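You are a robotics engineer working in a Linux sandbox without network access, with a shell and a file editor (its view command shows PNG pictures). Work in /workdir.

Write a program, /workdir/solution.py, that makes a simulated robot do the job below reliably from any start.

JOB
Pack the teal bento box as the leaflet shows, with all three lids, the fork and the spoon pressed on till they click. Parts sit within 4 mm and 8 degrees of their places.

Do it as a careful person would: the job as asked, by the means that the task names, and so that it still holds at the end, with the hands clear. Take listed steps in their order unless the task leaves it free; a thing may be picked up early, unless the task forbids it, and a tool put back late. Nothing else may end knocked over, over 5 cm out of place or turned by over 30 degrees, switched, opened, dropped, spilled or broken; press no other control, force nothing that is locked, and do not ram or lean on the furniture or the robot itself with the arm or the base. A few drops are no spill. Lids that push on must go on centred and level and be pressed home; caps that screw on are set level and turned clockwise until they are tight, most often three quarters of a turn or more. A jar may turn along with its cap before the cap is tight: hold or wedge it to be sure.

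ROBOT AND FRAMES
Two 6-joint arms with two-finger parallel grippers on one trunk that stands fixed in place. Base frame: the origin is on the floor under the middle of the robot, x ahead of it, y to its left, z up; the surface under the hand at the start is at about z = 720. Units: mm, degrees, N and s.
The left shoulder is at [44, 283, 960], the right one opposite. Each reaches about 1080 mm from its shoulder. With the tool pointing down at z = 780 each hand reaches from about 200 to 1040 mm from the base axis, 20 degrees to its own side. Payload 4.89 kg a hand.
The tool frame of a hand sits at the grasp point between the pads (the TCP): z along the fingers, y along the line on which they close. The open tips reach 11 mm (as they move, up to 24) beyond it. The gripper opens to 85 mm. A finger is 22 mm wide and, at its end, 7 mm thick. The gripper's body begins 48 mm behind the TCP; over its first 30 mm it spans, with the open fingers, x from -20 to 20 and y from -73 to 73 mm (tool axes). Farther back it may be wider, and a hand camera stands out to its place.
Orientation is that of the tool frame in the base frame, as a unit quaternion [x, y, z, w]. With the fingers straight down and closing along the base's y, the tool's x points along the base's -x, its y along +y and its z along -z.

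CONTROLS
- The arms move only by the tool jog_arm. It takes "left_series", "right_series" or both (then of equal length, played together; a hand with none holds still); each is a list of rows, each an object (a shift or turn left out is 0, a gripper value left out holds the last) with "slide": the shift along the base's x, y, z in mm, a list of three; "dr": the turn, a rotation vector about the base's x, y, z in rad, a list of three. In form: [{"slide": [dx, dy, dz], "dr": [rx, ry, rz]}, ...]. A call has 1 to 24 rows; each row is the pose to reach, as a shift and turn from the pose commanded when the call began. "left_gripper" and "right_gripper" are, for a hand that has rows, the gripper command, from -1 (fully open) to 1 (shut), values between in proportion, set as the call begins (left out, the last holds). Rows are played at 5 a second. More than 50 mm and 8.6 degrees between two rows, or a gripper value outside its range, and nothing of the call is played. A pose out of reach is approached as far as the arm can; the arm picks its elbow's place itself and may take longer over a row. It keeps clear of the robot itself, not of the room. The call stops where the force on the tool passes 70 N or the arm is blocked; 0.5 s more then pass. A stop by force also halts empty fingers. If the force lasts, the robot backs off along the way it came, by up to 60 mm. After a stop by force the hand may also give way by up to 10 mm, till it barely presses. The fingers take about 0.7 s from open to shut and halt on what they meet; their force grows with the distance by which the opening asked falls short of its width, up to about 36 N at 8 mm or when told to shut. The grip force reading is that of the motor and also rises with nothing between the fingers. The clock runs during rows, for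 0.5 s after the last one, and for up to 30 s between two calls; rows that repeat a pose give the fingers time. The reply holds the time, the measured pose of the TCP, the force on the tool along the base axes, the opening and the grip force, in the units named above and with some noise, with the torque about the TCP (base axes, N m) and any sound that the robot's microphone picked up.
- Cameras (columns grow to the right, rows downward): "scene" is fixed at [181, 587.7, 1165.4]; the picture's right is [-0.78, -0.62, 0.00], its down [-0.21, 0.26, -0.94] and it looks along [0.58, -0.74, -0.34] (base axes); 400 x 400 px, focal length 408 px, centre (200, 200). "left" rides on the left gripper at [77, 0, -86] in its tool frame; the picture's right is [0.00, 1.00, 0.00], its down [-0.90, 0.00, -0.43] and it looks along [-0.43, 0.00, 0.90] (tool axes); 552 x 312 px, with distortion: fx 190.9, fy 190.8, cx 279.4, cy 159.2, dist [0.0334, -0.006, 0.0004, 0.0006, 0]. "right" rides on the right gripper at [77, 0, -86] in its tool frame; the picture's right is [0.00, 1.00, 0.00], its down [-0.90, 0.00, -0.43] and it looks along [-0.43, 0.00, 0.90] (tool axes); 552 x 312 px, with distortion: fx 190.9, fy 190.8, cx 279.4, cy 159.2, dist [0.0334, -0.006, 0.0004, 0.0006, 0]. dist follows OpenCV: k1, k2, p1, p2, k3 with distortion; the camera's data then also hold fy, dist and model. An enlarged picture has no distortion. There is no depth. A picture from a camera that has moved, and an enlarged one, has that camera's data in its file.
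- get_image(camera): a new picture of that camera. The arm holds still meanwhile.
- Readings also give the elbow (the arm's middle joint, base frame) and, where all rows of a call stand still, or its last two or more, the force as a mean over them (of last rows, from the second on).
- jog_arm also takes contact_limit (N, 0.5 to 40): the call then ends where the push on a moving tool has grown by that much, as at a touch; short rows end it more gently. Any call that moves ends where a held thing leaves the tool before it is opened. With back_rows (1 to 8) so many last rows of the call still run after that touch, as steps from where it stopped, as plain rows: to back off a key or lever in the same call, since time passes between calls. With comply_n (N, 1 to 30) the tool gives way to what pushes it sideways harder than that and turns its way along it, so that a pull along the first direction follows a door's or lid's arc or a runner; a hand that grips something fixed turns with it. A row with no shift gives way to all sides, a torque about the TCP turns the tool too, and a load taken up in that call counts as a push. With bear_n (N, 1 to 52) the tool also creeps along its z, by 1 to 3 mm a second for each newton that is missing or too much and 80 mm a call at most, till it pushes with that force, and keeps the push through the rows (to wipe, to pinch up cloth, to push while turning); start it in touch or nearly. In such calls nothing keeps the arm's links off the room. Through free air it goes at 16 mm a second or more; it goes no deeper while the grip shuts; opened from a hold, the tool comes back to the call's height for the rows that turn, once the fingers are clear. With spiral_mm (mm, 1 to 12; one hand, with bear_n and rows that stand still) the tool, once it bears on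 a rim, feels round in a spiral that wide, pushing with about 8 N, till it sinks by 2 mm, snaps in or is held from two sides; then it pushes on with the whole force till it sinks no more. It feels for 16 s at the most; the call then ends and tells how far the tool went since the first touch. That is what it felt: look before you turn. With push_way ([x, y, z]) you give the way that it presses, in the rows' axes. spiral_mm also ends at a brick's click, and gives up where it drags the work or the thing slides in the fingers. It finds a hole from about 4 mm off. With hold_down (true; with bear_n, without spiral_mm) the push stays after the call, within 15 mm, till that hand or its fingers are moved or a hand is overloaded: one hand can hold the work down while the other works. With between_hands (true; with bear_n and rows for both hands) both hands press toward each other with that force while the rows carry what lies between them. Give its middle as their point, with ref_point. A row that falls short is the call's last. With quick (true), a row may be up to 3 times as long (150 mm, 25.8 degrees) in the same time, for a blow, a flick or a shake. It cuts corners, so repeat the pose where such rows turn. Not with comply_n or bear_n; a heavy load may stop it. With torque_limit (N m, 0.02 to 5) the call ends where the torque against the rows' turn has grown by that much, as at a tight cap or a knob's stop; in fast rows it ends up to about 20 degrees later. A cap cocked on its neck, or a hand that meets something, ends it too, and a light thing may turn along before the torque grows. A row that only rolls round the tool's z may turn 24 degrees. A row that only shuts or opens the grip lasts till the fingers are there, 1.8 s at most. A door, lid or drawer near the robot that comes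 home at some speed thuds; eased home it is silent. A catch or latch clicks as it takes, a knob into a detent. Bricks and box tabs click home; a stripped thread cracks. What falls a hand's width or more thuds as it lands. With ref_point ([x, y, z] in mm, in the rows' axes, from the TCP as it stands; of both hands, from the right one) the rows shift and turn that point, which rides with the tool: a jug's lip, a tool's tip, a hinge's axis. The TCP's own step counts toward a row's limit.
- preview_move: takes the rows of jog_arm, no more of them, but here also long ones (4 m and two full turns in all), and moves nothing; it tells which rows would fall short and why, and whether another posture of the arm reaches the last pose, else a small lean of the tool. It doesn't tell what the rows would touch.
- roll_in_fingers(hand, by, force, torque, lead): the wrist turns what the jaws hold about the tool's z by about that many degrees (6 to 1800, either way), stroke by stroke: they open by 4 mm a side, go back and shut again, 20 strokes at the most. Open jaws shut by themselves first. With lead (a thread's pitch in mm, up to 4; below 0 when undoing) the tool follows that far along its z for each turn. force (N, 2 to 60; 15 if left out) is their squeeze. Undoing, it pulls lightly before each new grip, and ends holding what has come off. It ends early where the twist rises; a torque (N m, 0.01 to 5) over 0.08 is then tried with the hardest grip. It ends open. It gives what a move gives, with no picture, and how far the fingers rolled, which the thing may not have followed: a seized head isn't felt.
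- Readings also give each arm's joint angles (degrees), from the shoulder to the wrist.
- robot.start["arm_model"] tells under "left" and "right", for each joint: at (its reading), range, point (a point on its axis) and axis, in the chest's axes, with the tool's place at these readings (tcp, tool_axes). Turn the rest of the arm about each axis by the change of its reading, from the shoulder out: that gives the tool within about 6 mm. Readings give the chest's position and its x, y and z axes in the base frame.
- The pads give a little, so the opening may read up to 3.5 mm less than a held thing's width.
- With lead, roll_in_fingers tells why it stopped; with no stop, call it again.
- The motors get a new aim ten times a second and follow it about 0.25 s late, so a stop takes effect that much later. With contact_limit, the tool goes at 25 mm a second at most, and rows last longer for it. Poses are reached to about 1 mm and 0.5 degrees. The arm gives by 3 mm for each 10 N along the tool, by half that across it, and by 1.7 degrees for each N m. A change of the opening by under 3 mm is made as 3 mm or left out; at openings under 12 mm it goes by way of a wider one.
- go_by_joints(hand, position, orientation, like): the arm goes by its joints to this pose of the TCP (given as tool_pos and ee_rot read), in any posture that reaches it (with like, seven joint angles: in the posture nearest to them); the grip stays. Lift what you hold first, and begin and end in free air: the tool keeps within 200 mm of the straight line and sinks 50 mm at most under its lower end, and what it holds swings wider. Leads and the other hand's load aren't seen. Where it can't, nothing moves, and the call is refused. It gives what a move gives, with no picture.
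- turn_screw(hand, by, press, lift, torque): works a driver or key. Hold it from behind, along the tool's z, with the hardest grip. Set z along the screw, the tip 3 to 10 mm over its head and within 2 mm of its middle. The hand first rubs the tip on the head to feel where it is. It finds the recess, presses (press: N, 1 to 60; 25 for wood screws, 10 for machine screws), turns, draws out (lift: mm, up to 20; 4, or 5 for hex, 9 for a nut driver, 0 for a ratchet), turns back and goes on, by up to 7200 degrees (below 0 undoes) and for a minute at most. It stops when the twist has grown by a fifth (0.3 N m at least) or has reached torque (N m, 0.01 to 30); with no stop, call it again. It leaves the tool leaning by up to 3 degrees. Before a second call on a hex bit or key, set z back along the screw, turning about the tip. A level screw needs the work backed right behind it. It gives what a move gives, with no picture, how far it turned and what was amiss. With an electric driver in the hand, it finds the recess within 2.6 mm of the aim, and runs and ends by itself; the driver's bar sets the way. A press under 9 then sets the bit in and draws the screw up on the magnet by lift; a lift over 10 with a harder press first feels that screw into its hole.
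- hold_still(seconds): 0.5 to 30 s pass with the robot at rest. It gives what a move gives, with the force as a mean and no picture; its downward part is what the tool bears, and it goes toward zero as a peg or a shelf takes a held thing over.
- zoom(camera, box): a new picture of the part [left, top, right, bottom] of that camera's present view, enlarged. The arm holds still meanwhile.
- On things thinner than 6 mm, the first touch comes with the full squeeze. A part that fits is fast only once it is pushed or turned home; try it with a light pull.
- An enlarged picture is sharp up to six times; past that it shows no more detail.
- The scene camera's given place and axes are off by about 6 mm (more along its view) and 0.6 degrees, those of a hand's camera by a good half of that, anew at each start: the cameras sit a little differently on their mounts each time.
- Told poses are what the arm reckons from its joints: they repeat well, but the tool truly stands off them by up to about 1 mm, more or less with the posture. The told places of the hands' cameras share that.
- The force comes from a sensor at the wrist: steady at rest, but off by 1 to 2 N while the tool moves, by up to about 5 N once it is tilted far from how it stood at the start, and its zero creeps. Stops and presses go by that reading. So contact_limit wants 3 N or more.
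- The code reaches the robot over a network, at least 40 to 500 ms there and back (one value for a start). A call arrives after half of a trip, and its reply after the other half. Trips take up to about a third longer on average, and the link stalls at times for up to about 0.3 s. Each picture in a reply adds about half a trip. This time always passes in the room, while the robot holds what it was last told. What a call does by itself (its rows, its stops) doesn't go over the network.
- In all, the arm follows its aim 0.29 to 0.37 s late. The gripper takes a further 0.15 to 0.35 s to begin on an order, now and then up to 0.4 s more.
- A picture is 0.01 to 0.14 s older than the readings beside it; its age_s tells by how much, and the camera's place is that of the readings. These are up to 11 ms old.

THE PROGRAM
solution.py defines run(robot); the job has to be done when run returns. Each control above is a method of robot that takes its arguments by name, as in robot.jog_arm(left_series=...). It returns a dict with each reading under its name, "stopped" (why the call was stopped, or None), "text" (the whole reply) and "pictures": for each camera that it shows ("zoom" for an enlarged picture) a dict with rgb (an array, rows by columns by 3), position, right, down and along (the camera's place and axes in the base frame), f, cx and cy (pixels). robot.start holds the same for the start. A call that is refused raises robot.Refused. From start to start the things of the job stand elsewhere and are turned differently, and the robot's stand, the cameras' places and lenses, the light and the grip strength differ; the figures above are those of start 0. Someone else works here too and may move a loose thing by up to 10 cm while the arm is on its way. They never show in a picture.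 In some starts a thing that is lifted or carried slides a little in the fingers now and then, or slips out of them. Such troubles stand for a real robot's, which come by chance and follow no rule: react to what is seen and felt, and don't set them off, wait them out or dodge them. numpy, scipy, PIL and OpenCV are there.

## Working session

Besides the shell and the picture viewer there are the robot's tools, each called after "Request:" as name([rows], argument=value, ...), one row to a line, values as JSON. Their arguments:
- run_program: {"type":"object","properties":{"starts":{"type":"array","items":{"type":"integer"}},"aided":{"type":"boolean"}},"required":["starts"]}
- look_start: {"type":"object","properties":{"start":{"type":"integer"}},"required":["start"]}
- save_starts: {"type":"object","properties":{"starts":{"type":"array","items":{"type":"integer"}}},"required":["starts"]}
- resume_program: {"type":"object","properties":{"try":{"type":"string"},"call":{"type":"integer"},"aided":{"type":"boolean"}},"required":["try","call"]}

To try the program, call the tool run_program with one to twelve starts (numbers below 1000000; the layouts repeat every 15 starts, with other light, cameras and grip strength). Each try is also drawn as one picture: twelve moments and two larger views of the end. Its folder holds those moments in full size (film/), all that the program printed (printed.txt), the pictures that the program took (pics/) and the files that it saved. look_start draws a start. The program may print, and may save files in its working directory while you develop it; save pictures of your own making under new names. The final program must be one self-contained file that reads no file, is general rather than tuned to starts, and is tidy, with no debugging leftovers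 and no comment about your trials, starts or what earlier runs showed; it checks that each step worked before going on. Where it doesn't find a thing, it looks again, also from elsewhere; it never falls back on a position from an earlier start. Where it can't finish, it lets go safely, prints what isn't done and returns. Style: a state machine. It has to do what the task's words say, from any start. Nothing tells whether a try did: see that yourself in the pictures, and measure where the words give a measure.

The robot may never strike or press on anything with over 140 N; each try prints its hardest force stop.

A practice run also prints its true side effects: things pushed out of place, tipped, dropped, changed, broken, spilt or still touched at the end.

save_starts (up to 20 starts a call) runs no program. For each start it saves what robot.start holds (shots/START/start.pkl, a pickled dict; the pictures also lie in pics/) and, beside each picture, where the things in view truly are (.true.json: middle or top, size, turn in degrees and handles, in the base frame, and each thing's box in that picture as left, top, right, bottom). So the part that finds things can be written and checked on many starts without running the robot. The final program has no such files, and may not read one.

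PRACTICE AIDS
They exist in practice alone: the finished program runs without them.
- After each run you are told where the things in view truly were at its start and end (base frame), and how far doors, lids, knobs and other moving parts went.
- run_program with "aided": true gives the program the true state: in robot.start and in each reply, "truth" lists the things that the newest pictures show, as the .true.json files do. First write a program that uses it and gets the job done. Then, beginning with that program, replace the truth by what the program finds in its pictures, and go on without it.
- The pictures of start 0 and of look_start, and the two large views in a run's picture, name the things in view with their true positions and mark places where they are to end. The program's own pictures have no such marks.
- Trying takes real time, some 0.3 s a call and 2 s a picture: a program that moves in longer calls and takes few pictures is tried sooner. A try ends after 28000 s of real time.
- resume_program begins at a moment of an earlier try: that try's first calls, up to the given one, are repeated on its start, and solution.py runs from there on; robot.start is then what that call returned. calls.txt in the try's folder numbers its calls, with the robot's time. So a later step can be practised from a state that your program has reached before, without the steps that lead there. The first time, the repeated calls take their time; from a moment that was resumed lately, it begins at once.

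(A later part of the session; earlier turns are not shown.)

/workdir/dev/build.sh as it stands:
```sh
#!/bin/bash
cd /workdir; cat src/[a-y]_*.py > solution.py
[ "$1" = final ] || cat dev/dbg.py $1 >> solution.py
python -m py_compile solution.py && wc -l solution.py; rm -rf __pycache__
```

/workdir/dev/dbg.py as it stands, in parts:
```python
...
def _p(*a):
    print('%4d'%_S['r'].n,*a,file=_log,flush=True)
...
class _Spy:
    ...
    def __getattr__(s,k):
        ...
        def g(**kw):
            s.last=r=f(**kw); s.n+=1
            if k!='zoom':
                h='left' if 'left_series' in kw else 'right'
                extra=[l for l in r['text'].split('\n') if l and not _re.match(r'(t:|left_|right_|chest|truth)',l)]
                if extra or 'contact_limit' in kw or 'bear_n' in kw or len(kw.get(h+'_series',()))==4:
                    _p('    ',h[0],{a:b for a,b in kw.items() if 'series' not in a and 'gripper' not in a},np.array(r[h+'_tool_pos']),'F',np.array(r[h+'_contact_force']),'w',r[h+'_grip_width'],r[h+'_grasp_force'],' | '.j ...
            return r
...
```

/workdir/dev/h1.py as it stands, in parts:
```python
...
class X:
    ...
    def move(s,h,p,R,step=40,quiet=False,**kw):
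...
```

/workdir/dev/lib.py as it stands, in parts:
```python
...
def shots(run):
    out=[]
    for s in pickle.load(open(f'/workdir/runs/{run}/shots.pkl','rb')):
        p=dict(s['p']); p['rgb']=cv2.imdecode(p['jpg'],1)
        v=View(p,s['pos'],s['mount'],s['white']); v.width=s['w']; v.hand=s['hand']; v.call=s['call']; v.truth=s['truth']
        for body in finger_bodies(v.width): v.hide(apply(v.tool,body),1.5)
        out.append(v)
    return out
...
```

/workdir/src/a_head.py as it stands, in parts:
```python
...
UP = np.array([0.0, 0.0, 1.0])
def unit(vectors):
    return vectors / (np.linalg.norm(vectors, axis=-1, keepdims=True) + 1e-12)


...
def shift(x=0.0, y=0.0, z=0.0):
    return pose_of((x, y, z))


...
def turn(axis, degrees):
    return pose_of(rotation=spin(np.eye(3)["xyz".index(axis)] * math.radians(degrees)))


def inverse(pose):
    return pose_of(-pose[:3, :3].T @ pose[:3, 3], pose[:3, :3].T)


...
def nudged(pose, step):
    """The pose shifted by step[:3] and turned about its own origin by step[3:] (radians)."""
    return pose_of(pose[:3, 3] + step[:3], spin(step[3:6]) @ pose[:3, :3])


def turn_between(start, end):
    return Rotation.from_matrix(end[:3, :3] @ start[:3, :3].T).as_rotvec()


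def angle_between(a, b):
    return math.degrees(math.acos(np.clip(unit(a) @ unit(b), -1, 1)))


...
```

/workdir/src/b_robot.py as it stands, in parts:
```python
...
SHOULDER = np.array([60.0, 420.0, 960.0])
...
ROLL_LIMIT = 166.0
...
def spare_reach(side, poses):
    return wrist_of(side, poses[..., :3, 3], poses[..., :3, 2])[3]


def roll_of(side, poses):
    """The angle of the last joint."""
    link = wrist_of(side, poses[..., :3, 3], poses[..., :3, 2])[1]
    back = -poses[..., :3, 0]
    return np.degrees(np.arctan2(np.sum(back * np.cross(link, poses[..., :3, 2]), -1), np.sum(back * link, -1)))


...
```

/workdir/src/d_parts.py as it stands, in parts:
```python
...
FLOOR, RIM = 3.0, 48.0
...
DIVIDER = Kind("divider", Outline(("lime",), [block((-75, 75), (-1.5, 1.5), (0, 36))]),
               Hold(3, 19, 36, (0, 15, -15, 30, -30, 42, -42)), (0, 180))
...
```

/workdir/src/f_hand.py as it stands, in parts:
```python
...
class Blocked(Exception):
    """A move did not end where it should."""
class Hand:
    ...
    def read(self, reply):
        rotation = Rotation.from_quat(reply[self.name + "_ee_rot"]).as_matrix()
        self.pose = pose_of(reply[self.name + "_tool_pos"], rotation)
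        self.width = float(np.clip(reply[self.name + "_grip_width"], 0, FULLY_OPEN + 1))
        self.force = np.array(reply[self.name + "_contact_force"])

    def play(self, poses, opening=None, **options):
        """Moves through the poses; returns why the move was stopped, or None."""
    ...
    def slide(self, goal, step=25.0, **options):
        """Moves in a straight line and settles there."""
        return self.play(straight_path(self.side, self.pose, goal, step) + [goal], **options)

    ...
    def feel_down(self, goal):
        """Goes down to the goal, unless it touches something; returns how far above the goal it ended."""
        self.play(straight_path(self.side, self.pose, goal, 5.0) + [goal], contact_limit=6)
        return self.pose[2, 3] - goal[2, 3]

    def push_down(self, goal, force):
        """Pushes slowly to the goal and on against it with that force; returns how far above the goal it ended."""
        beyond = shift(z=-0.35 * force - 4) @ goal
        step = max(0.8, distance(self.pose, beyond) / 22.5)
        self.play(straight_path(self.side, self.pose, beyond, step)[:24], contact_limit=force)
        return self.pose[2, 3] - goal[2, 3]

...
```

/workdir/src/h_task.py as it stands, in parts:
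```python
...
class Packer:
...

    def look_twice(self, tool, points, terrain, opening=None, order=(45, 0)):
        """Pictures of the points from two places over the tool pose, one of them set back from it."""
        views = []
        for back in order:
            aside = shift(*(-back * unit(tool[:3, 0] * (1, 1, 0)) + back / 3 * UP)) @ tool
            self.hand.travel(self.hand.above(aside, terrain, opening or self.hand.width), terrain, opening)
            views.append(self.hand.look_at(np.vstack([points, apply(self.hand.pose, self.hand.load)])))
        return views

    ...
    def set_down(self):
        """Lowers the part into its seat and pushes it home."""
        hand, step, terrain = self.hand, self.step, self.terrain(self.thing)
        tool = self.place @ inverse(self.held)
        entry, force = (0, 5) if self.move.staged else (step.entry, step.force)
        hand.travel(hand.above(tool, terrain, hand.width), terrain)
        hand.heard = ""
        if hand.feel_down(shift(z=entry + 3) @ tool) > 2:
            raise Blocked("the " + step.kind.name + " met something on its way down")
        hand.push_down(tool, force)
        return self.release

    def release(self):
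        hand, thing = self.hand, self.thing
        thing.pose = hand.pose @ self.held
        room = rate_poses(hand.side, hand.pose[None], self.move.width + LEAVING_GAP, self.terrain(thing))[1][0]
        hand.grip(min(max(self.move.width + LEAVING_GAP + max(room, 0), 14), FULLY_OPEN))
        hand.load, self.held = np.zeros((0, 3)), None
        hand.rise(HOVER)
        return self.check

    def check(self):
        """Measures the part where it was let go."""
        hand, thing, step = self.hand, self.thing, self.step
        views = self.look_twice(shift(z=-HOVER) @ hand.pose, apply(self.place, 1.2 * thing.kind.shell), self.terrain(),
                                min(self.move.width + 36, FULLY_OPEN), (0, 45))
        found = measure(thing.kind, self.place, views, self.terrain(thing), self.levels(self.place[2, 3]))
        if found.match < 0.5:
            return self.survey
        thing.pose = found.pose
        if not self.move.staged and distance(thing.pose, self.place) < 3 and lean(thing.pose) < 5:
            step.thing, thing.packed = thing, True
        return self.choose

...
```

```bash
cd /workdir && cut -c1-260 runs/015_start0/log.txt; tail -32 runs/015_start0/calls.txt | cut -c1-150
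```

```text
   0 seek_box
   1      l {} [ 430.   450.  1029.5] F [ 1.2 -0.4  0.4] w 85.1 0.1 left joints allow a turn about the tool's z of: [150.0, -200.0]
   2      r {} [ 430.1 -450.2 1029.9] F [ 0.1  0.3 -0.4] w 85.1 0.0 right joints allow a turn about the tool's z of: [200.0, -150.0]
   3      r {} [ 639.4  -79.8 1079.8] F [ 0.  -0.3  0.1] w 85.1 0.1 right joints allow a turn about the tool's z of: [150.0, -190.0]
   4 calibrate_cameras
   5      r {} [ 778.5 -169.5  925.6] F [-0.3  0.3 -0.1] w 85.1 0.0 right joints allow a turn about the tool's z of: [170.0, -170.0]
   7      r {} [ 799.6 -197.3  935.1] F [-0.4  0.3 -0.6] w 70.4 0.1 right joints allow a turn about the tool's z of: [250.0, -90.0]
   9      r {} [ 789.3 -200.6 1045. ] F [ 0.5  0.8 -0.9] w 55.0 0.1 right joints allow a turn about the tool's z of: [160.0, -180.0]
  11      r {} [ 786.2 -170.2  921.1] F [ 0.7 -0.2  0.2] w 40.0 0.0 right joints allow a turn about the tool's z of: [90.0, -250.0]
  13      r {} [ 791.2 -205.2  950.5] F [ 0.5 -0.1 -0.3] w 25.3 0.1 right joints allow a turn about the tool's z of: [20.0, -320.0]
  15      r {} [ 528.9 -382.8 1008.5] F [0.3 0.4 0.1] w 25.3 0.1 right joints allow a turn about the tool's z of: [150.0, -190.0]
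  16      r {} [ 430.1 -450.2 1029.6] F [ 0.4  0.2 -0.2] w 25.3 0.0 right joints allow a turn about the tool's z of: [200.0, -150.0]
  17      l {} [ 757.4 -130.   927.6] F [ 0.4 -0.3 -0.1] w 85.1 0.0 left joints allow a turn about the tool's z of: [230.0, -110.0]
  18      l {} [ 770.9 -153.8  922.9] F [ 0.5  0.3 -0.5] w 85.1 0.0 left joints allow a turn about the tool's z of: [240.0, -110.0]
  20      l {} [ 778.9 -144.8  932.9] F [ 2.   0.2 -0.5] w 70.4 0.0 left joints allow a turn about the tool's z of: [80.0, -270.0]
  21      l {} [ 779.9 -144.3  932.8] F [ 2.   0.2 -0.8] w 70.4 0.0 left joints allow a turn about the tool's z of: [70.0, -270.0]
  23      l {} [ 771.4 -128.1 1017.9] F [ 0.9 -0.2  0. ] w 55.0 0.0 left joints allow a turn about the tool's z of: [220.0, -120.0]
  24      l {} [ 770.2 -123.2 1040. ] F [ 0.4 -0.3 -0.5] w 55.0 0.1 left joints allow a turn about the tool's z of: [260.0, -80.0]
  26      l {} [ 775.4 -178.4  919.5] F [1.2 0.4 0.6] w 40.3 0.1 left joints allow a turn about the tool's z of: [290.0, -50.0]
  28      l {} [ 799.2 -136.3  949.4] F [ 1.2 -0.9 -0.1] w 25.3 0.1 left joints allow a turn about the tool's z of: [330.0, -10.0]
  29 left [ 5.9 -0.3 -1.3] [ 0.2 -0.1  0.2] [1.] [ 798.  -180.   729.9] -0.12719201848908274
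  29 right [-0.8  0.1 -5.7] [ 0.1 -0.4 -0.1] [0.5] [ 797.  -179.3  729.2] -0.0620172222106199
  29 survey
  30      l {} [ 846.8  -45.2 1009.6] F [ 1.2 -0.2 -1. ] w 85.1 0.0 left joints allow a turn about the tool's z of: [320.0, -20.0]
  32      l {} [ 821.   176.6 1009. ] F [1.8 0.3 0.4] w 85.1 0.1 left joints allow a turn about the tool's z of: [330.0, -10.0]
  34      l {} [ 610.3  176.2 1008.5] F [1.8 0.3 0.7] w 85.1 0.0 left joints allow a turn about the tool's z of: [330.0, -10.0]
  36      l {} [ 617.2  -44.6 1009.2] F [ 1.9  2.  -0.4] w 85.1 0.1 left joints allow a turn about the tool's z of: [330.0, -10.0]
  38      l {} [ 488.8  294.2 1023.4] F [ 0.8 -0.6 -0.2] w 85.1 0.1 left joints allow a turn about the tool's z of: [200.0, -140.0]
  39      l {} [ 430.1  450.2 1029.9] F [ 0.6 -1.3  0.2] w 85.1 0.0 left joints allow a turn about the tool's z of: [150.0, -200.0]
  40      r {} [ 866.5 -256.5 1008.3] F [-0.8  0.1 -0.4] w 85.1 0.0 right joints allow a turn about the tool's z of: [250.0, -90.0]
  42      r {} [ 857.8 -489.4 1009. ] F [ 0.   0.2 -0.7] w 85.1 0.2 right joints allow a turn about the tool's z of: [250.0, -100.0]
  44      r {} [ 648.1 -488.7 1008.1] F [ 0.2  0.1 -0.7] w 85.1 0.0 right joints allow a turn about the tool's z of: [250.0, -90.0]
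  46      r {} [ 636.8 -256.5 1008.3] F [ 0.  -0.3 -0.2] w 85.1 0.0 right joints allow a turn about the tool's z of: [250.0, -100.0]
  47   cpu 5s
  47   found [('big li', 825, -448, 746), ('ice pa', 665, -264, 739), ('pot li', 796, 101, 734), ('pot li', 623, -41, 733), ('spoon', 637, -455, 741), ('carrot', 818, -12, 748), ('brocco', 700, 211, 745), ('fork', 697, -455, 742), ('pepper', 896, 61, 743), ('t
  47 ===== right divider try 1 R cost 5.1  w 3 room 12.8 tilt 24 24 [818.  181.2 745. ]
  47 sight
  48      r {} [838.5 144.7 826.5] F [ 0.2 -0.8  0.3] w 39.0 0.0 right joints allow a turn about the tool's z of: [150.0, -190.0]
  49      r {} [856.4 178.3 809.8] F [ 0.1 -0.6 -0.1] w 39.0 0.1 right joints allow a turn about the tool's z of: [140.0, -200.0]
  51      r {} [813.1 180.4 801.6] F [ 0.4 -0.3 -0.1] w 39.0 0.1 right joints allow a turn about the tool's z of: [140.0, -200.0]
  52      fit#0 DIVIDER [19, 20] m 0.96 sh 0.81 [815.2 181.7 731. ] lean 2.4 d [-2.8 -0.1  4. ] rot [-0.1  1.5  0.1]
  52      fit#1 DIVIDER [19, 20] m 0.81 sh 0.74 [816.2 180.8 729.2] lean 0.0 d [ 0.6 -0.4 -0. ] rot [ 0.   0.  -0.1]
  52 grasp
  53      r {} [810.8 180.8 806.2] F [ 0.1 -0.5  0.2] w 21.1 0.1 right joints allow a turn about the tool's z of: [140.0, -200.0]
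  54      r {'contact_limit': 6} [811.3 180.5 774.8] F [ 0.2 -0.9  0.1] w 21.1 0.0 right joints allow a turn about the tool's z of: [140.0, -200.0]
  55      r {} [811.3 180.2 774.9] F [ 0.1 -1.8  0.5] w 2.9 30.9 right joints allow a turn about the tool's z of: [140.0, -200.0]
  55 carry
  56      r {} [ 837.  -216.9  832.9] F [ 0.  -0.3 -0.5] w 2.9 30.9 right joints allow a turn about the tool's z of: [170.0, -180.0]
  58      r {} [ 791.9 -215.6  833.2] F [ 0.5 -0.9 -0.2] w 2.9 30.4 right joints allow a turn about the tool's z of: [170.0, -180.0]
  59      fit#2 DIVIDER [22] m 0.96 sh 0.47 [ 796.9 -215.3  789.4] lean 0.4 d [-0.  -0.1 -0. ] rot [ 0. -0.  0.]
  59      fit#3 DIVIDER [22] m 0.96 sh 0.47 [ 797.2 -215.3  788.6] lean 0.4 d [ 0.3 -0.1 -0.9] rot [ 0. -0.  0.]
  59      fit#4 DIVIDER [22] m 0.96 sh 0.46 [ 797.5 -215.2  789.2] lean 1.2 d [ 0.7 -0.  -0.2] rot [ 0.1 -1.3  0.1]
  59      fit#5 DIVIDER [22] m 0.96 sh 0.45 [ 798.3 -215.2  789.2] lean 2.7 d [ 1.4 -0.  -0.2] rot [ 0.1 -2.7  0.1]
  59      fit#6 BOX [21, 22] m 0.95 sh 0.37 [ 797.4 -179.3  729.2] lean 0.0 d [0.4 0.  0. ] rot [ 0.  -0.   0.1]
  59   place [ 797.4 -216.3  732.2]
  59 set_down
  60      r {} [ 792.3 -216.3  832.9] F [ 0.3 -0.9 -0.2] w 2.9 30.5 right joints allow a turn about the tool's z of: [170.0, -180.0]
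  61      r {'contact_limit': 6} [ 792.  -216.6  824.1] F [ 0.3 -0.6  0.3] w 2.9 30.4 right joints allow a turn about the tool's z of: [170.0, -180.0]
  62      r {'contact_limit': 12} [ 792.  -216.5  799.1] F [-0.4 -0.9  1.4] w 2.9 30.6 right joints allow a turn about the tool's z of: [170.0, -180.0] | stopped in row 14 (right hand): the force on the tool changed by as much as was asked; the commanded pose 
  62 release
  63      r {} [ 792.7 -217.3  798.6] F [-0.2 -0.9  0.2] w 20.8 0.2 right joints allow a turn about the tool's z of: [170.0, -180.0]
  64      r {} [ 792.1 -217.3  843.3] F [ 0.2 -0.7 -0.4] w 20.8 0.1 right joints allow a turn about the tool's z of: [170.0, -180.0]
  64   left at [ 0.3 -0.2 23.2] rot [-0.  -0.9 -0.2]
  64 check
  65      r {} [ 792.5 -217.2  823.6] F [ 0.2 -0.8  0. ] w 38.7 0.1 right joints allow a turn about the tool's z of: [170.0, -180.0]
  67      r {} [ 836.8 -217.4  838.3] F [ 0.  -0.5  0.2] w 38.7 0.1 right joints allow a turn about the tool's z of: [170.0, -180.0]
  68      fit#7 DIVIDER [23, 24] m 0.98 sh 0.64 [ 798.7 -216.5  735. ] lean 14.2 d [ 1.3 -0.1  2.8] rot [ -0.7 -14.2  -0.1]
  68      fit#8 DIVIDER [23, 24] m 0.87 sh 0.56 [ 794.3 -216.   732.2] lean 0.0 d [-0.   0.2  0. ] rot [-0.  -0.   0.5]
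  68   checked [ 1.3 -0.1  2.8] rot [ -0.7 -14.2  -0.1] False
  68 ===== right divider try 2 R cost 2.7  w 3 room 14.0 tilt 6 8 [ 794.3 -216.3  752.4]
  68 sight
  69      r {} [ 835.1 -215.7  817.1] F [ 0.4 -0.1  0.2] w 38.7 0.0 right joints allow a turn about the tool's z of: [170.0, -180.0]
  71      r {} [ 789.5 -215.6  802.5] F [ 0.8 -0.4 -0.2] w 38.7 0.0 right joints allow a turn about the tool's z of: [170.0, -180.0]
  72      fit#9 DIVIDER [25, 26] m 0.97 sh 0.89 [ 794.9 -216.8  742.9] lean 15.4 d [-3.9 -0.3  8. ] rot [ 0.3 -1.2  0.1]
  72      fit#10 DIVIDER [25, 26] m 0.93 sh 0.93 [ 790.1 -216.6  737.2] lean 0.0 d [-0.   0.1  0. ] rot [-0.  -0.  -0.1]
  72 grasp
  73      r {} [ 792.2 -217.2  808.8] F [ 0.1  0.2 -0.5] w 22.1 0.0 right joints allow a turn about the tool's z of: [170.0, -180.0]
  74      r {'contact_limit': 6} [ 791.2 -216.4  780.9] F [ 0.2 -0.4  0.2] w 22.1 0.1 right joints allow a turn about the tool's z of: [170.0, -180.0]
  75      r {} [ 792.2 -215.8  781.1] F [-0.1 -0.4  0. ] w 2.9 30.6 right joints allow a turn about the tool's z of: [170.0, -180.0]
  75 carry
  76      r {} [ 843.7 -216.9  833. ] F [-0.3  0.1 -0.4] w 2.9 30.6 right joints allow a turn about the tool's z of: [170.0, -180.0]
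  78      r {} [ 798.7 -216.3  833.1] F [ 0.3  0.2 -0.3] w 0.0 29.0 right joints allow a turn about the tool's z of: [170.0, -180.0] | stopped in row 4 (right hand): the held thing left the tool; the commanded pose is now the measured one
  78   !! Blocked('stopped in row 4 (right hand): the held thing left the tool; the commanded pose is now the measured one')
  78 recover
  79      r {} [ 798.7 -216.3  833.1] F [ 0.5  0.1 -0.1] w 8.0 0.1 right joints allow a turn about the tool's z of: [170.0, -180.0]
  80      r {} [ 798.7 -216.3  878.7] F [ 0.5  0.5 -0.8] w 8.0 0.2 right joints allow a turn about the tool's z of: [170.0, -180.0]
  80 survey
  81      r {} [ 872.5 -321.4 1007.6] F [ 1.   0.  -0.4] w 85.1 0.1 right joints allow a turn about the tool's z of: [100.0, -240.0]
  83      r {} [ 840.5 -551.5 1008.5] F [ 1.1 -0.3  0. ] w 85.1 0.0 right joints allow a turn about the tool's z of: [100.0, -240.0]
  85      r {} [ 626.  -549.2 1008.5] F [ 1.3 -0.3  0. ] w 85.1 0.1 right joints allow a turn about the tool's z of: [100.0, -240.0]
  87      r {} [ 637.1 -321.8 1008.3] F [ 0.7 -0.6  0. ] w 85.1 0.1 right joints allow a turn about the tool's z of: [100.0, -250.0]
  89      r {} [ 429.5 -450.1 1030.1] F [ 0.5  0.2 -0.3] w 85.1 0.1 right joints allow a turn about the tool's z of: [200.0, -140.0]
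  90      l {} [ 766.5   14.5 1013. ] F [1.7 0.9 1. ] w 85.1 0.0 left joints allow a turn about the tool's z of: [50.0, -300.0]
  91      l {} [ 836.   -75.4 1009.5] F [ 2.6  0.7 -0.1] w 85.1 0.1 left joints allow a turn about the tool's z of: [30.0, -320.0]
  93      l {} [ 818.2  148.9 1009.2] F [ 1.9 -0.3  0.3] w 85.1 0.1 left joints allow a turn about the tool's z of: [20.0, -320.0]
  95      l {} [ 608.2  148.9 1009.1] F [2.4 0.8 0.6] w 85.1 0.2 left joints allow a turn about the tool's z of: [30.0, -310.0]
  97      l {} [ 605.7  -69.7 1009. ] F [ 2.5  1.  -0.4] w 85.1 0.1 left joints allow a turn about the tool's z of: [20.0, -320.0]
  98   cpu 6s
  98   found [('big li', 826, -447, 746), ('ice pa', 664, -264, 738), ('pot li', 623, -41, 732), ('pot li', 796, 101, 733), ('spoon', 637, -455, 741), ('carrot', 818, -12, 748), ('brocco', 700, 211, 746), ('fork', 697, -455, 742), ('pepper', 896, 61, 743), ('t
  99      l {} [ 450.1  392.2 1027.2] F [ 0.6 -1.1  0.1] w 85.1 0.1 left joints allow a turn about the tool's z of: [130.0, -210.0]
 100      l {} [ 429.2  449.8 1030.7] F [ 0.  -1.3 -0.3] w 85.1 0.0 left joints allow a turn about the tool's z of: [150.0, -200.0]
 100 ===== right divider try 3 R cost 2.9  w 3 room 14.0 tilt 11 8 [ 815.4 -221.8  762.4]
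69 153.0 s jog_arm
70 153.2 s zoom
71 155.1 s jog_arm
72 155.4 s zoom
73 157.4 s jog_arm
74 159.8 s jog_arm
75 162.1 s jog_arm
76 164.5 s jog_arm
77 164.8 s zoom
78 166.8 s jog_arm
79 168.9 s jog_arm
80 170.7 s jog_arm
81 174.9 s jog_arm
82 175.2 s zoom
83 177.9 s jog_arm
84 178.2 s zoom
85 181.0 s jog_arm
86 181.2 s zoom
87 184.0 s jog_arm
88 184.3 s zoom
89 189.9 s jog_arm
90 195.7 s jog_arm
91 198.1 s jog_arm
92 198.4 s zoom
93 201.1 s jog_arm
94 201.4 s zoom
95 204.1 s jog_arm
96 204.4 s zoom
97 207.2 s jog_arm
98 207.4 s zoom
99 218.0 s jog_arm
100 220.0 s jog_arm
```

View /workdir/runs/015_start0/film.png

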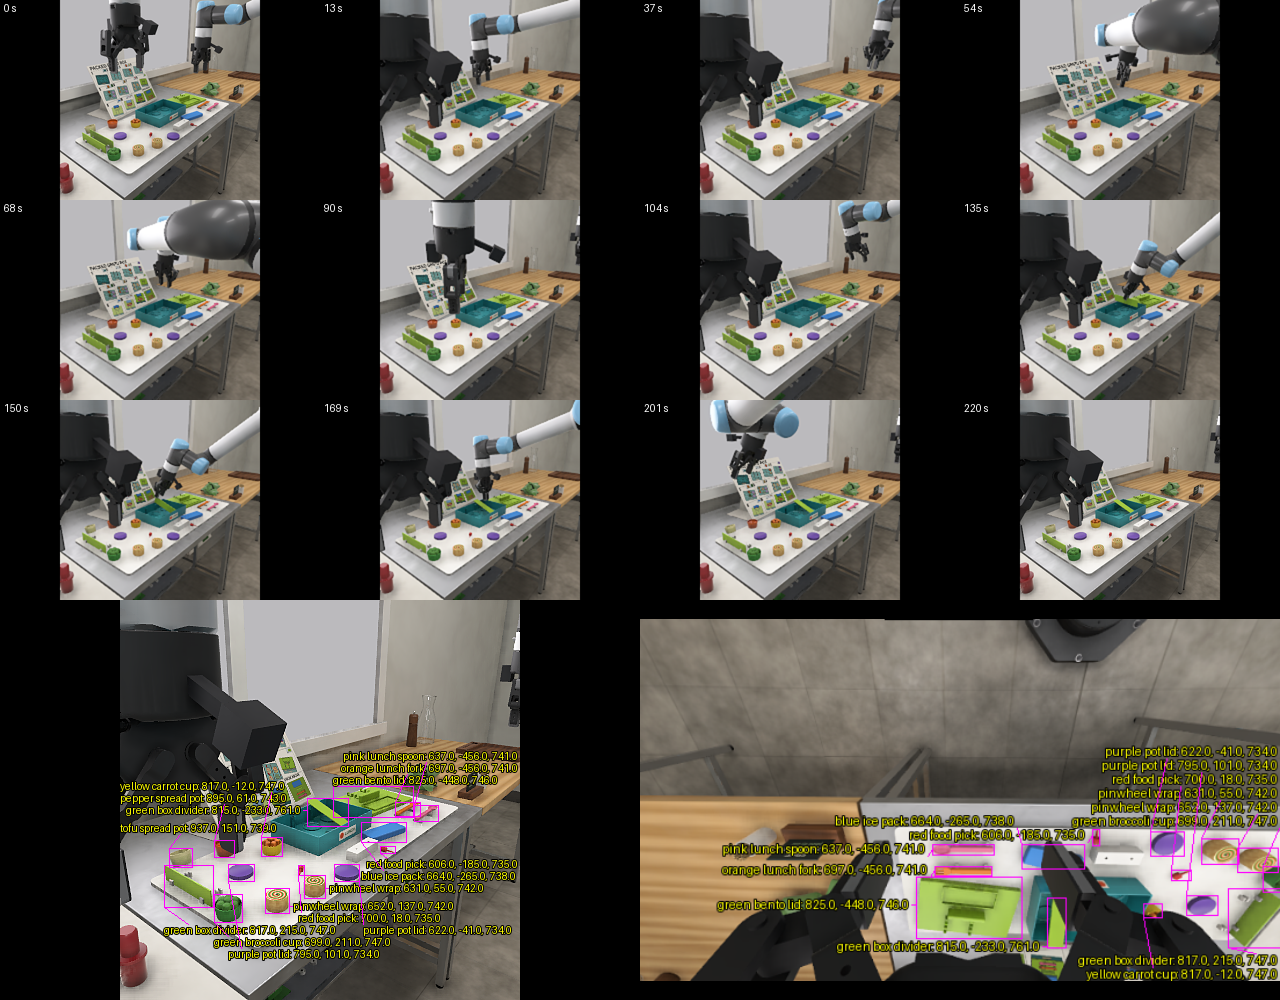

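```bash
cd /workdir
python - <<'E'
s=open('src/h_task.py').read()
s=s.replace('''order=(45, 0)):
        """Pictures of the points from two places over the tool pose, one of them set back from it."""
        views = []
        for back in order:
            aside = shift(*(-back * unit(tool[:3, 0] * (1, 1, 0)) + back / 3 * UP)) @ tool
''','''order=(1, 0)):
        """Pictures of the points from two places over the tool pose, one of them off to its side."""
        inward = np.sign(tool[:3, 1] @ (SHOULDER * (1, self.hand.side, 1) - tool[:3, 3]))
        away = (50 * inward * tool[:3, 1] - 25 * tool[:3, 0]) * (1, 1, 0) + 20 * UP
        views = []
        for share in order:
            aside = shift(*(share * away)) @ tool
''')
s=s.replace("FULLY_OPEN), (0, 45))","FULLY_OPEN), (0, 1))")
s=s.replace('''        hand.heard = ""
        if hand.feel_down(shift(z=entry + 3) @ tool) > 2:
            raise Blocked("the " + step.kind.name + " met something on its way down")
        hand.push_down(tool, force)
        return self.release
''','''        hand.heard = ""
        if step.kind is DIVIDER and not self.move.staged:
            tool = self.thread_in(tool)
        elif hand.feel_down(shift(z=entry + 3) @ tool) > 2:
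            raise Blocked("the " + step.kind.name + " met something on its way down")
        hand.push_down(tool, force)
        return self.release

    def thread_in(self, tool):
        """A divider is nearly as long as the box is wide: it passes the rim askew and is then turned square."""
        hand, free = self.hand, self.hand.force
        square = shift(z=RIM - FLOOR - 4) @ tool
        askew = max((square @ self.held @ turn("z", about) @ inverse(self.held) for about in (18, -18)),
                    key=lambda pose: min(spare_reach(hand.side, pose), ROLL_LIMIT - abs(roll_of(hand.side, pose))))
        hand.slide(shift(z=9) @ askew)
        if hand.feel_down(askew) > 2:
            raise Blocked("the divider met something on its way down")
        hand.slide(square, 0.0, 3.0)
        push = (hand.force - free) @ self.place[:3, 0]
        return shift(*(0.7 * np.sign(push) * (abs(push) > 1.5) * self.place[:3, 0])) @ shift(*(hand.pose - square)[:2, 3]) @ tool
''')
s=s.replace("hand.slide(square, 0.0, 3.0)","hand.play([askew @ self.held @ shift() @ inverse(self.held)][:0] + rows_between(askew, square, 9) + [square])")
s=s.replace("[askew @ self.held @ shift() @ inverse(self.held)][:0] + ","")
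open('src/h_task.py','w').write(s)
s=open('src/a_head.py').read()
s=s.replace('''def angle_between(''','''def rows_between(start, end, count):
    step = np.concatenate([end[:3, 3] - start[:3, 3], turn_between(start, end)])
    return [nudged(start, step * number / count) for number in range(1, count + 1)]


def angle_between(''')
open('src/a_head.py','w').write(s)
s=open('dev/dbg.py').read()
s=s.replace("""r'(t:|left_|right_|chest|truth)'""","""r'(t:|left_|right_|chest|truth|\\w+ joints allow)'""")
s=s.replace("""' | '.join(extra)[:300]""","""_re.sub(r'\\(\\w+ hand\\)|; the commanded pose is now the measured one|the force on the tool changed by as much as was asked','',' | '.join(extra))[:300]""")
s=s.replace("""len(kw.get(h+'_series',()))==4:""","""_S.get('state') in ('set_down','grasp','press','release'):""")
open('dev/dbg.py','w').write(s)
E
cat > dev/x_stop.py <<'E'
def _stop(self,name):
    if name=='check' and not self.thing.packed and not self.move.staged and self.step.tries>=2:
        _p('  SKIP'); self.step.thing=self.thing; self.thing.packed=True
    return self.troubles>=3 or (self.step is not None and self.step.tries>=4)
_S['stop']=_stop
E
dev/build.sh dev/x_stop.py
```

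```text
1465 solution.py
```

Request:
run_program(starts=[1,2,3,4], aided=true)

```text
start 1: the program ran to its end; ended at 530 s after 275 calls; force stops 0; side effects: none; picture: runs/016_start1/film.png
truly, at the start (base frame, mm): green box divider middle [867.0, 265.0, 747.0], turned -90.0 degrees; green box divider middle [867.0, 230.0, 747.0], turned -90.0 degrees; tofu spread pot middle [986.0, 177.0, 739.0], turned 94.0 degrees; pepper spread pot middle [936.0, 46.0, 743.0], turned 36.0 degrees; green broccoli cup middle [863.0, 158.0, 747.0], turned -81.0 degrees; yellow carrot cup middle [664.0, 218.0, 747.0], turned -14.0 degrees; pinwheel wrap middle [652.0, -99.0, 742.0], turned 2.0 degrees; red food pick middle [769.0, 103.0, 735.0], turned 91.0 degrees; pinwheel wrap middle [822.0, 83.0, 742.0], turned 77.0 degrees; red food pick middle [835.0, 37.0, 735.0], turned -84.0 degrees; blue ice pack middle [674.0, -224.0, 738.0], turned 32.0 degrees; purple pot lid middle [744.0, 191.0, 734.0], turned 78.0 degrees; purple pot lid middle [650.0, 43.0, 734.0], turned 167.0 degrees; green bento lid middle [901.0, -455.0, 746.0], turned -88.0 degrees; orange lunch fork middle [747.0, -406.0, 741.0], turned -90.0 degrees; pink lunch spoon middle [687.0, -406.0, 741.0], turned -90.0 degrees
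truly, at the end (base frame, mm): green box divider middle [847.0, -94.0, 751.0], turned -90.0 degrees; green box divider middle [846.0, -168.0, 751.0], turned -90.0 degrees; tofu spread pot middle [811.0, -206.0, 747.0], turned 7.0 degrees; pepper spread pot middle [885.0, -206.0, 747.0], turned 52.0 degrees; green broccoli cup middle [863.0, 158.0, 747.0], turned -81.0 degrees; yellow carrot cup middle [664.0, 218.0, 747.0], turned -14.0 degrees; pinwheel wrap middle [652.0, -99.0, 742.0], turned 2.0 degrees; red food pick middle [769.0, 105.0, 735.0], turned 91.0 degrees; pinwheel wrap middle [822.0, 83.0, 742.0], turned 77.0 degrees; red food pick middle [835.0, 39.0, 735.0], turned -84.0 degrees; blue ice pack middle [674.0, -224.0, 738.0], turned 32.0 degrees; purple pot lid middle [885.0, -206.0, 771.0], turned -28.0 degrees; purple pot lid middle [885.0, -205.0, 761.0], turned 180.0 degrees; green bento lid middle [901.0, -455.0, 746.0], turned -88.0 degrees; orange lunch fork middle [747.0, -406.0, 741.0], turned -90.0 degrees; pink lunch spoon middle [687.0, -406.0, 741.0], turned -90.0 degrees
Trouble: the pot lid met something on its way down
Not done: pepper pot's lid, tofu pot's lid, carrot cup, broccoli cup, back wrap, front wrap, back wrap's pick, front wrap's pick, big lid, ice pack, fork, spoon

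start 2: the program ran to its end; ended at 286 s after 121 calls; force stops 0; side effects: none; picture: runs/016_start2/film.png
truly, at the start (base frame, mm): green box divider middle [817.0, 365.0, 747.0], turned -90.0 degrees; green box divider middle [817.0, 330.0, 747.0], turned -90.0 degrees; tofu spread pot middle [714.0, 245.0, 743.0], turned -101.0 degrees; pepper spread pot middle [909.0, 161.0, 743.0], turned -14.0 degrees; green broccoli cup middle [835.0, 238.0, 747.0], turned -147.0 degrees; yellow carrot cup middle [797.0, 165.0, 747.0], turned -90.0 degrees; pinwheel wrap middle [611.0, 295.0, 742.0], turned -12.0 degrees; red food pick middle [706.0, 318.0, 735.0], turned 95.0 degrees; pinwheel wrap middle [706.0, 128.0, 742.0], turned -155.0 degrees; red food pick middle [778.0, -164.0, 735.0], turned 107.0 degrees; blue ice pack middle [607.0, -122.0, 738.0], turned 71.0 degrees; purple pot lid middle [914.0, 252.0, 734.0], turned 177.0 degrees; purple pot lid middle [609.0, 108.0, 734.0], turned 92.0 degrees; green bento lid middle [848.0, -373.0, 746.0], turned 95.0 degrees; orange lunch fork middle [697.0, -306.0, 741.0], turned -90.0 degrees; pink lunch spoon middle [637.0, -306.0, 741.0], turned -90.0 degrees
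truly, at the end (base frame, mm): green box divider middle [797.0, 6.0, 751.0], turned -90.0 degrees; green box divider middle [797.0, -68.0, 751.0], turned -90.0 degrees; tofu spread pot middle [714.0, 245.0, 743.0], turned -101.0 degrees; pepper spread pot middle [840.0, -111.0, 750.0], turned -49.0 degrees; green broccoli cup middle [835.0, 238.0, 747.0], turned -147.0 degrees; yellow carrot cup middle [797.0, 165.0, 747.0], turned -90.0 degrees; pinwheel wrap middle [611.0, 295.0, 742.0], turned -12.0 degrees; red food pick middle [706.0, 316.0, 735.0], turned 95.0 degrees; pinwheel wrap middle [706.0, 128.0, 742.0], turned -155.0 degrees; blue ice pack middle [607.0, -122.0, 738.0], turned 71.0 degrees; purple pot lid middle [914.0, 252.0, 734.0], turned 177.0 degrees; purple pot lid middle [609.0, 108.0, 734.0], turned 92.0 degrees; green bento lid middle [848.0, -373.0, 746.0], turned 95.0 degrees; orange lunch fork middle [697.0, -306.0, 741.0], turned -90.0 degrees; pink lunch spoon middle [637.0, -306.0, 741.0], turned -90.0 degrees; teal bento box middle [798.0, -31.0, 753.0], turned -90.0 degrees
Not done: pepper pot, tofu pot, pepper pot's lid, tofu pot's lid, carrot cup, broccoli cup, back wrap, front wrap, back wrap's pick, front wrap's pick, big lid, ice pack, fork, spoon

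start 3: the program ran to its end; ended at 223 s after 120 calls; force stops 0; side effects: none; picture: runs/016_start3/film.png
truly, at the start (base frame, mm): green box divider middle [817.0, 315.0, 747.0], turned -90.0 degrees; green box divider middle [817.0, 280.0, 747.0], turned -90.0 degrees; tofu spread pot middle [935.0, 203.0, 739.0], turned 64.0 degrees; pepper spread pot middle [877.0, 115.0, 743.0], turned -90.0 degrees; green broccoli cup middle [790.0, 229.0, 747.0], turned -61.0 degrees; yellow carrot cup middle [653.0, 279.0, 747.0], turned 172.0 degrees; pinwheel wrap middle [708.0, 134.0, 742.0], turned 92.0 degrees; red food pick middle [817.0, 121.0, 735.0], turned -127.0 degrees; pinwheel wrap middle [581.0, 254.0, 739.0], turned 21.0 degrees; red food pick middle [790.0, 61.0, 735.0], turned 173.0 degrees; blue ice pack middle [614.0, -195.0, 738.0], turned 57.0 degrees; purple pot lid middle [586.0, -45.0, 732.0], turned -91.0 degrees; purple pot lid middle [616.0, 93.0, 734.0], turned -103.0 degrees; green bento lid middle [829.0, -360.0, 746.0], turned -90.0 degrees; orange lunch fork middle [697.0, -356.0, 741.0], turned -90.0 degrees; pink lunch spoon middle [637.0, -356.0, 741.0], turned -90.0 degrees
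truly, at the end (base frame, mm): green box divider middle [798.0, -44.0, 751.0], turned -90.0 degrees; green box divider middle [799.0, -117.0, 751.0], turned -90.0 degrees; tofu spread pot middle [935.0, 203.0, 739.0], turned 64.0 degrees; pepper spread pot middle [839.0, -160.0, 750.0], turned -86.0 degrees; green broccoli cup middle [790.0, 229.0, 747.0], turned -61.0 degrees; yellow carrot cup middle [653.0, 279.0, 747.0], turned 172.0 degrees; pinwheel wrap middle [708.0, 134.0, 742.0], turned 92.0 degrees; red food pick middle [818.0, 122.0, 735.0], turned -127.0 degrees; pinwheel wrap middle [581.0, 254.0, 739.0], turned 21.0 degrees; red food pick middle [788.0, 61.0, 735.0], turned 173.0 degrees; blue ice pack middle [614.0, -195.0, 738.0], turned 57.0 degrees; purple pot lid middle [585.0, -45.0, 732.0], turned -91.0 degrees; purple pot lid middle [616.0, 93.0, 734.0], turned -104.0 degrees; green bento lid middle [841.0, -399.0, 746.0], turned -90.0 degrees; orange lunch fork middle [697.0, -356.0, 741.0], turned -90.0 degrees; pink lunch spoon middle [637.0, -356.0, 741.0], turned -90.0 degrees
Not done: pepper pot, tofu pot, pepper pot's lid, tofu pot's lid, carrot cup, broccoli cup, back wrap, front wrap, back wrap's pick, front wrap's pick, big lid, ice pack, fork, spoon

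start 4: the program ran to its end; ended at 263 s after 129 calls; force stops 0; side effects: none; picture: runs/016_start4/film.png
truly, at the start (base frame, mm): green box divider middle [867.0, 365.0, 747.0], turned -90.0 degrees; green box divider middle [867.0, 330.0, 747.0], turned -90.0 degrees; tofu spread pot middle [741.0, 289.0, 743.0], turned -5.0 degrees; pepper spread pot middle [944.0, 221.0, 743.0], turned 32.0 degrees; green broccoli cup middle [860.0, 250.0, 747.0], turned 16.0 degrees; yellow carrot cup middle [847.0, 165.0, 747.0], turned -90.0 degrees; pinwheel wrap middle [652.0, 268.0, 742.0], turned -55.0 degrees; red food pick middle [729.0, 54.0, 735.0], turned 175.0 degrees; pinwheel wrap middle [777.0, 141.0, 742.0], turned -127.0 degrees; red food pick middle [647.0, -156.0, 735.0], turned -92.0 degrees; blue ice pack middle [627.0, -31.0, 735.0], turned -95.0 degrees; purple pot lid middle [731.0, 365.0, 734.0], turned -25.0 degrees; purple pot lid middle [663.0, 113.0, 734.0], turned 123.0 degrees; green bento lid middle [879.0, -310.0, 746.0], turned -90.0 degrees; orange lunch fork middle [747.0, -306.0, 741.0], turned -90.0 degrees; pink lunch spoon middle [687.0, -306.0, 741.0], turned -90.0 degrees
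truly, at the end (base frame, mm): green box divider middle [848.0, -68.0, 777.0], turned -90.0 degrees; green box divider middle [856.0, -62.0, 759.0], turned 14.0 degrees; tofu spread pot middle [741.0, 289.0, 743.0], turned -5.0 degrees; pepper spread pot middle [944.0, 221.0, 743.0], turned 32.0 degrees; green broccoli cup middle [860.0, 250.0, 747.0], turned 16.0 degrees; yellow carrot cup middle [847.0, 165.0, 747.0], turned -90.0 degrees; pinwheel wrap middle [652.0, 268.0, 742.0], turned -55.0 degrees; red food pick middle [729.0, 54.0, 735.0], turned 175.0 degrees; pinwheel wrap middle [777.0, 141.0, 742.0], turned -127.0 degrees; red food pick middle [647.0, -156.0, 735.0], turned -92.0 degrees; blue ice pack middle [627.0, -31.0, 735.0], turned -95.0 degrees; purple pot lid middle [731.0, 365.0, 734.0], turned -25.0 degrees; purple pot lid middle [663.0, 113.0, 734.0], turned 123.0 degrees; green bento lid middle [879.0, -310.0, 746.0], turned -90.0 degrees; orange lunch fork middle [747.0, -306.0, 741.0], turned -90.0 degrees; pink lunch spoon middle [687.0, -306.0, 741.0], turned -90.0 degrees
Trouble: stopped in row 4 (left hand): the held thing left the tool; the commanded pose is now the measured one
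Trouble: the divider is not seen between the fingers
Not done: right divider, left divider, pepper pot, tofu pot, pepper pot's lid, tofu pot's lid, carrot cup, broccoli cup, back wrap, front wrap, back wrap's pick, front wrap's pick, big lid, ice pack, fork, spoon
```

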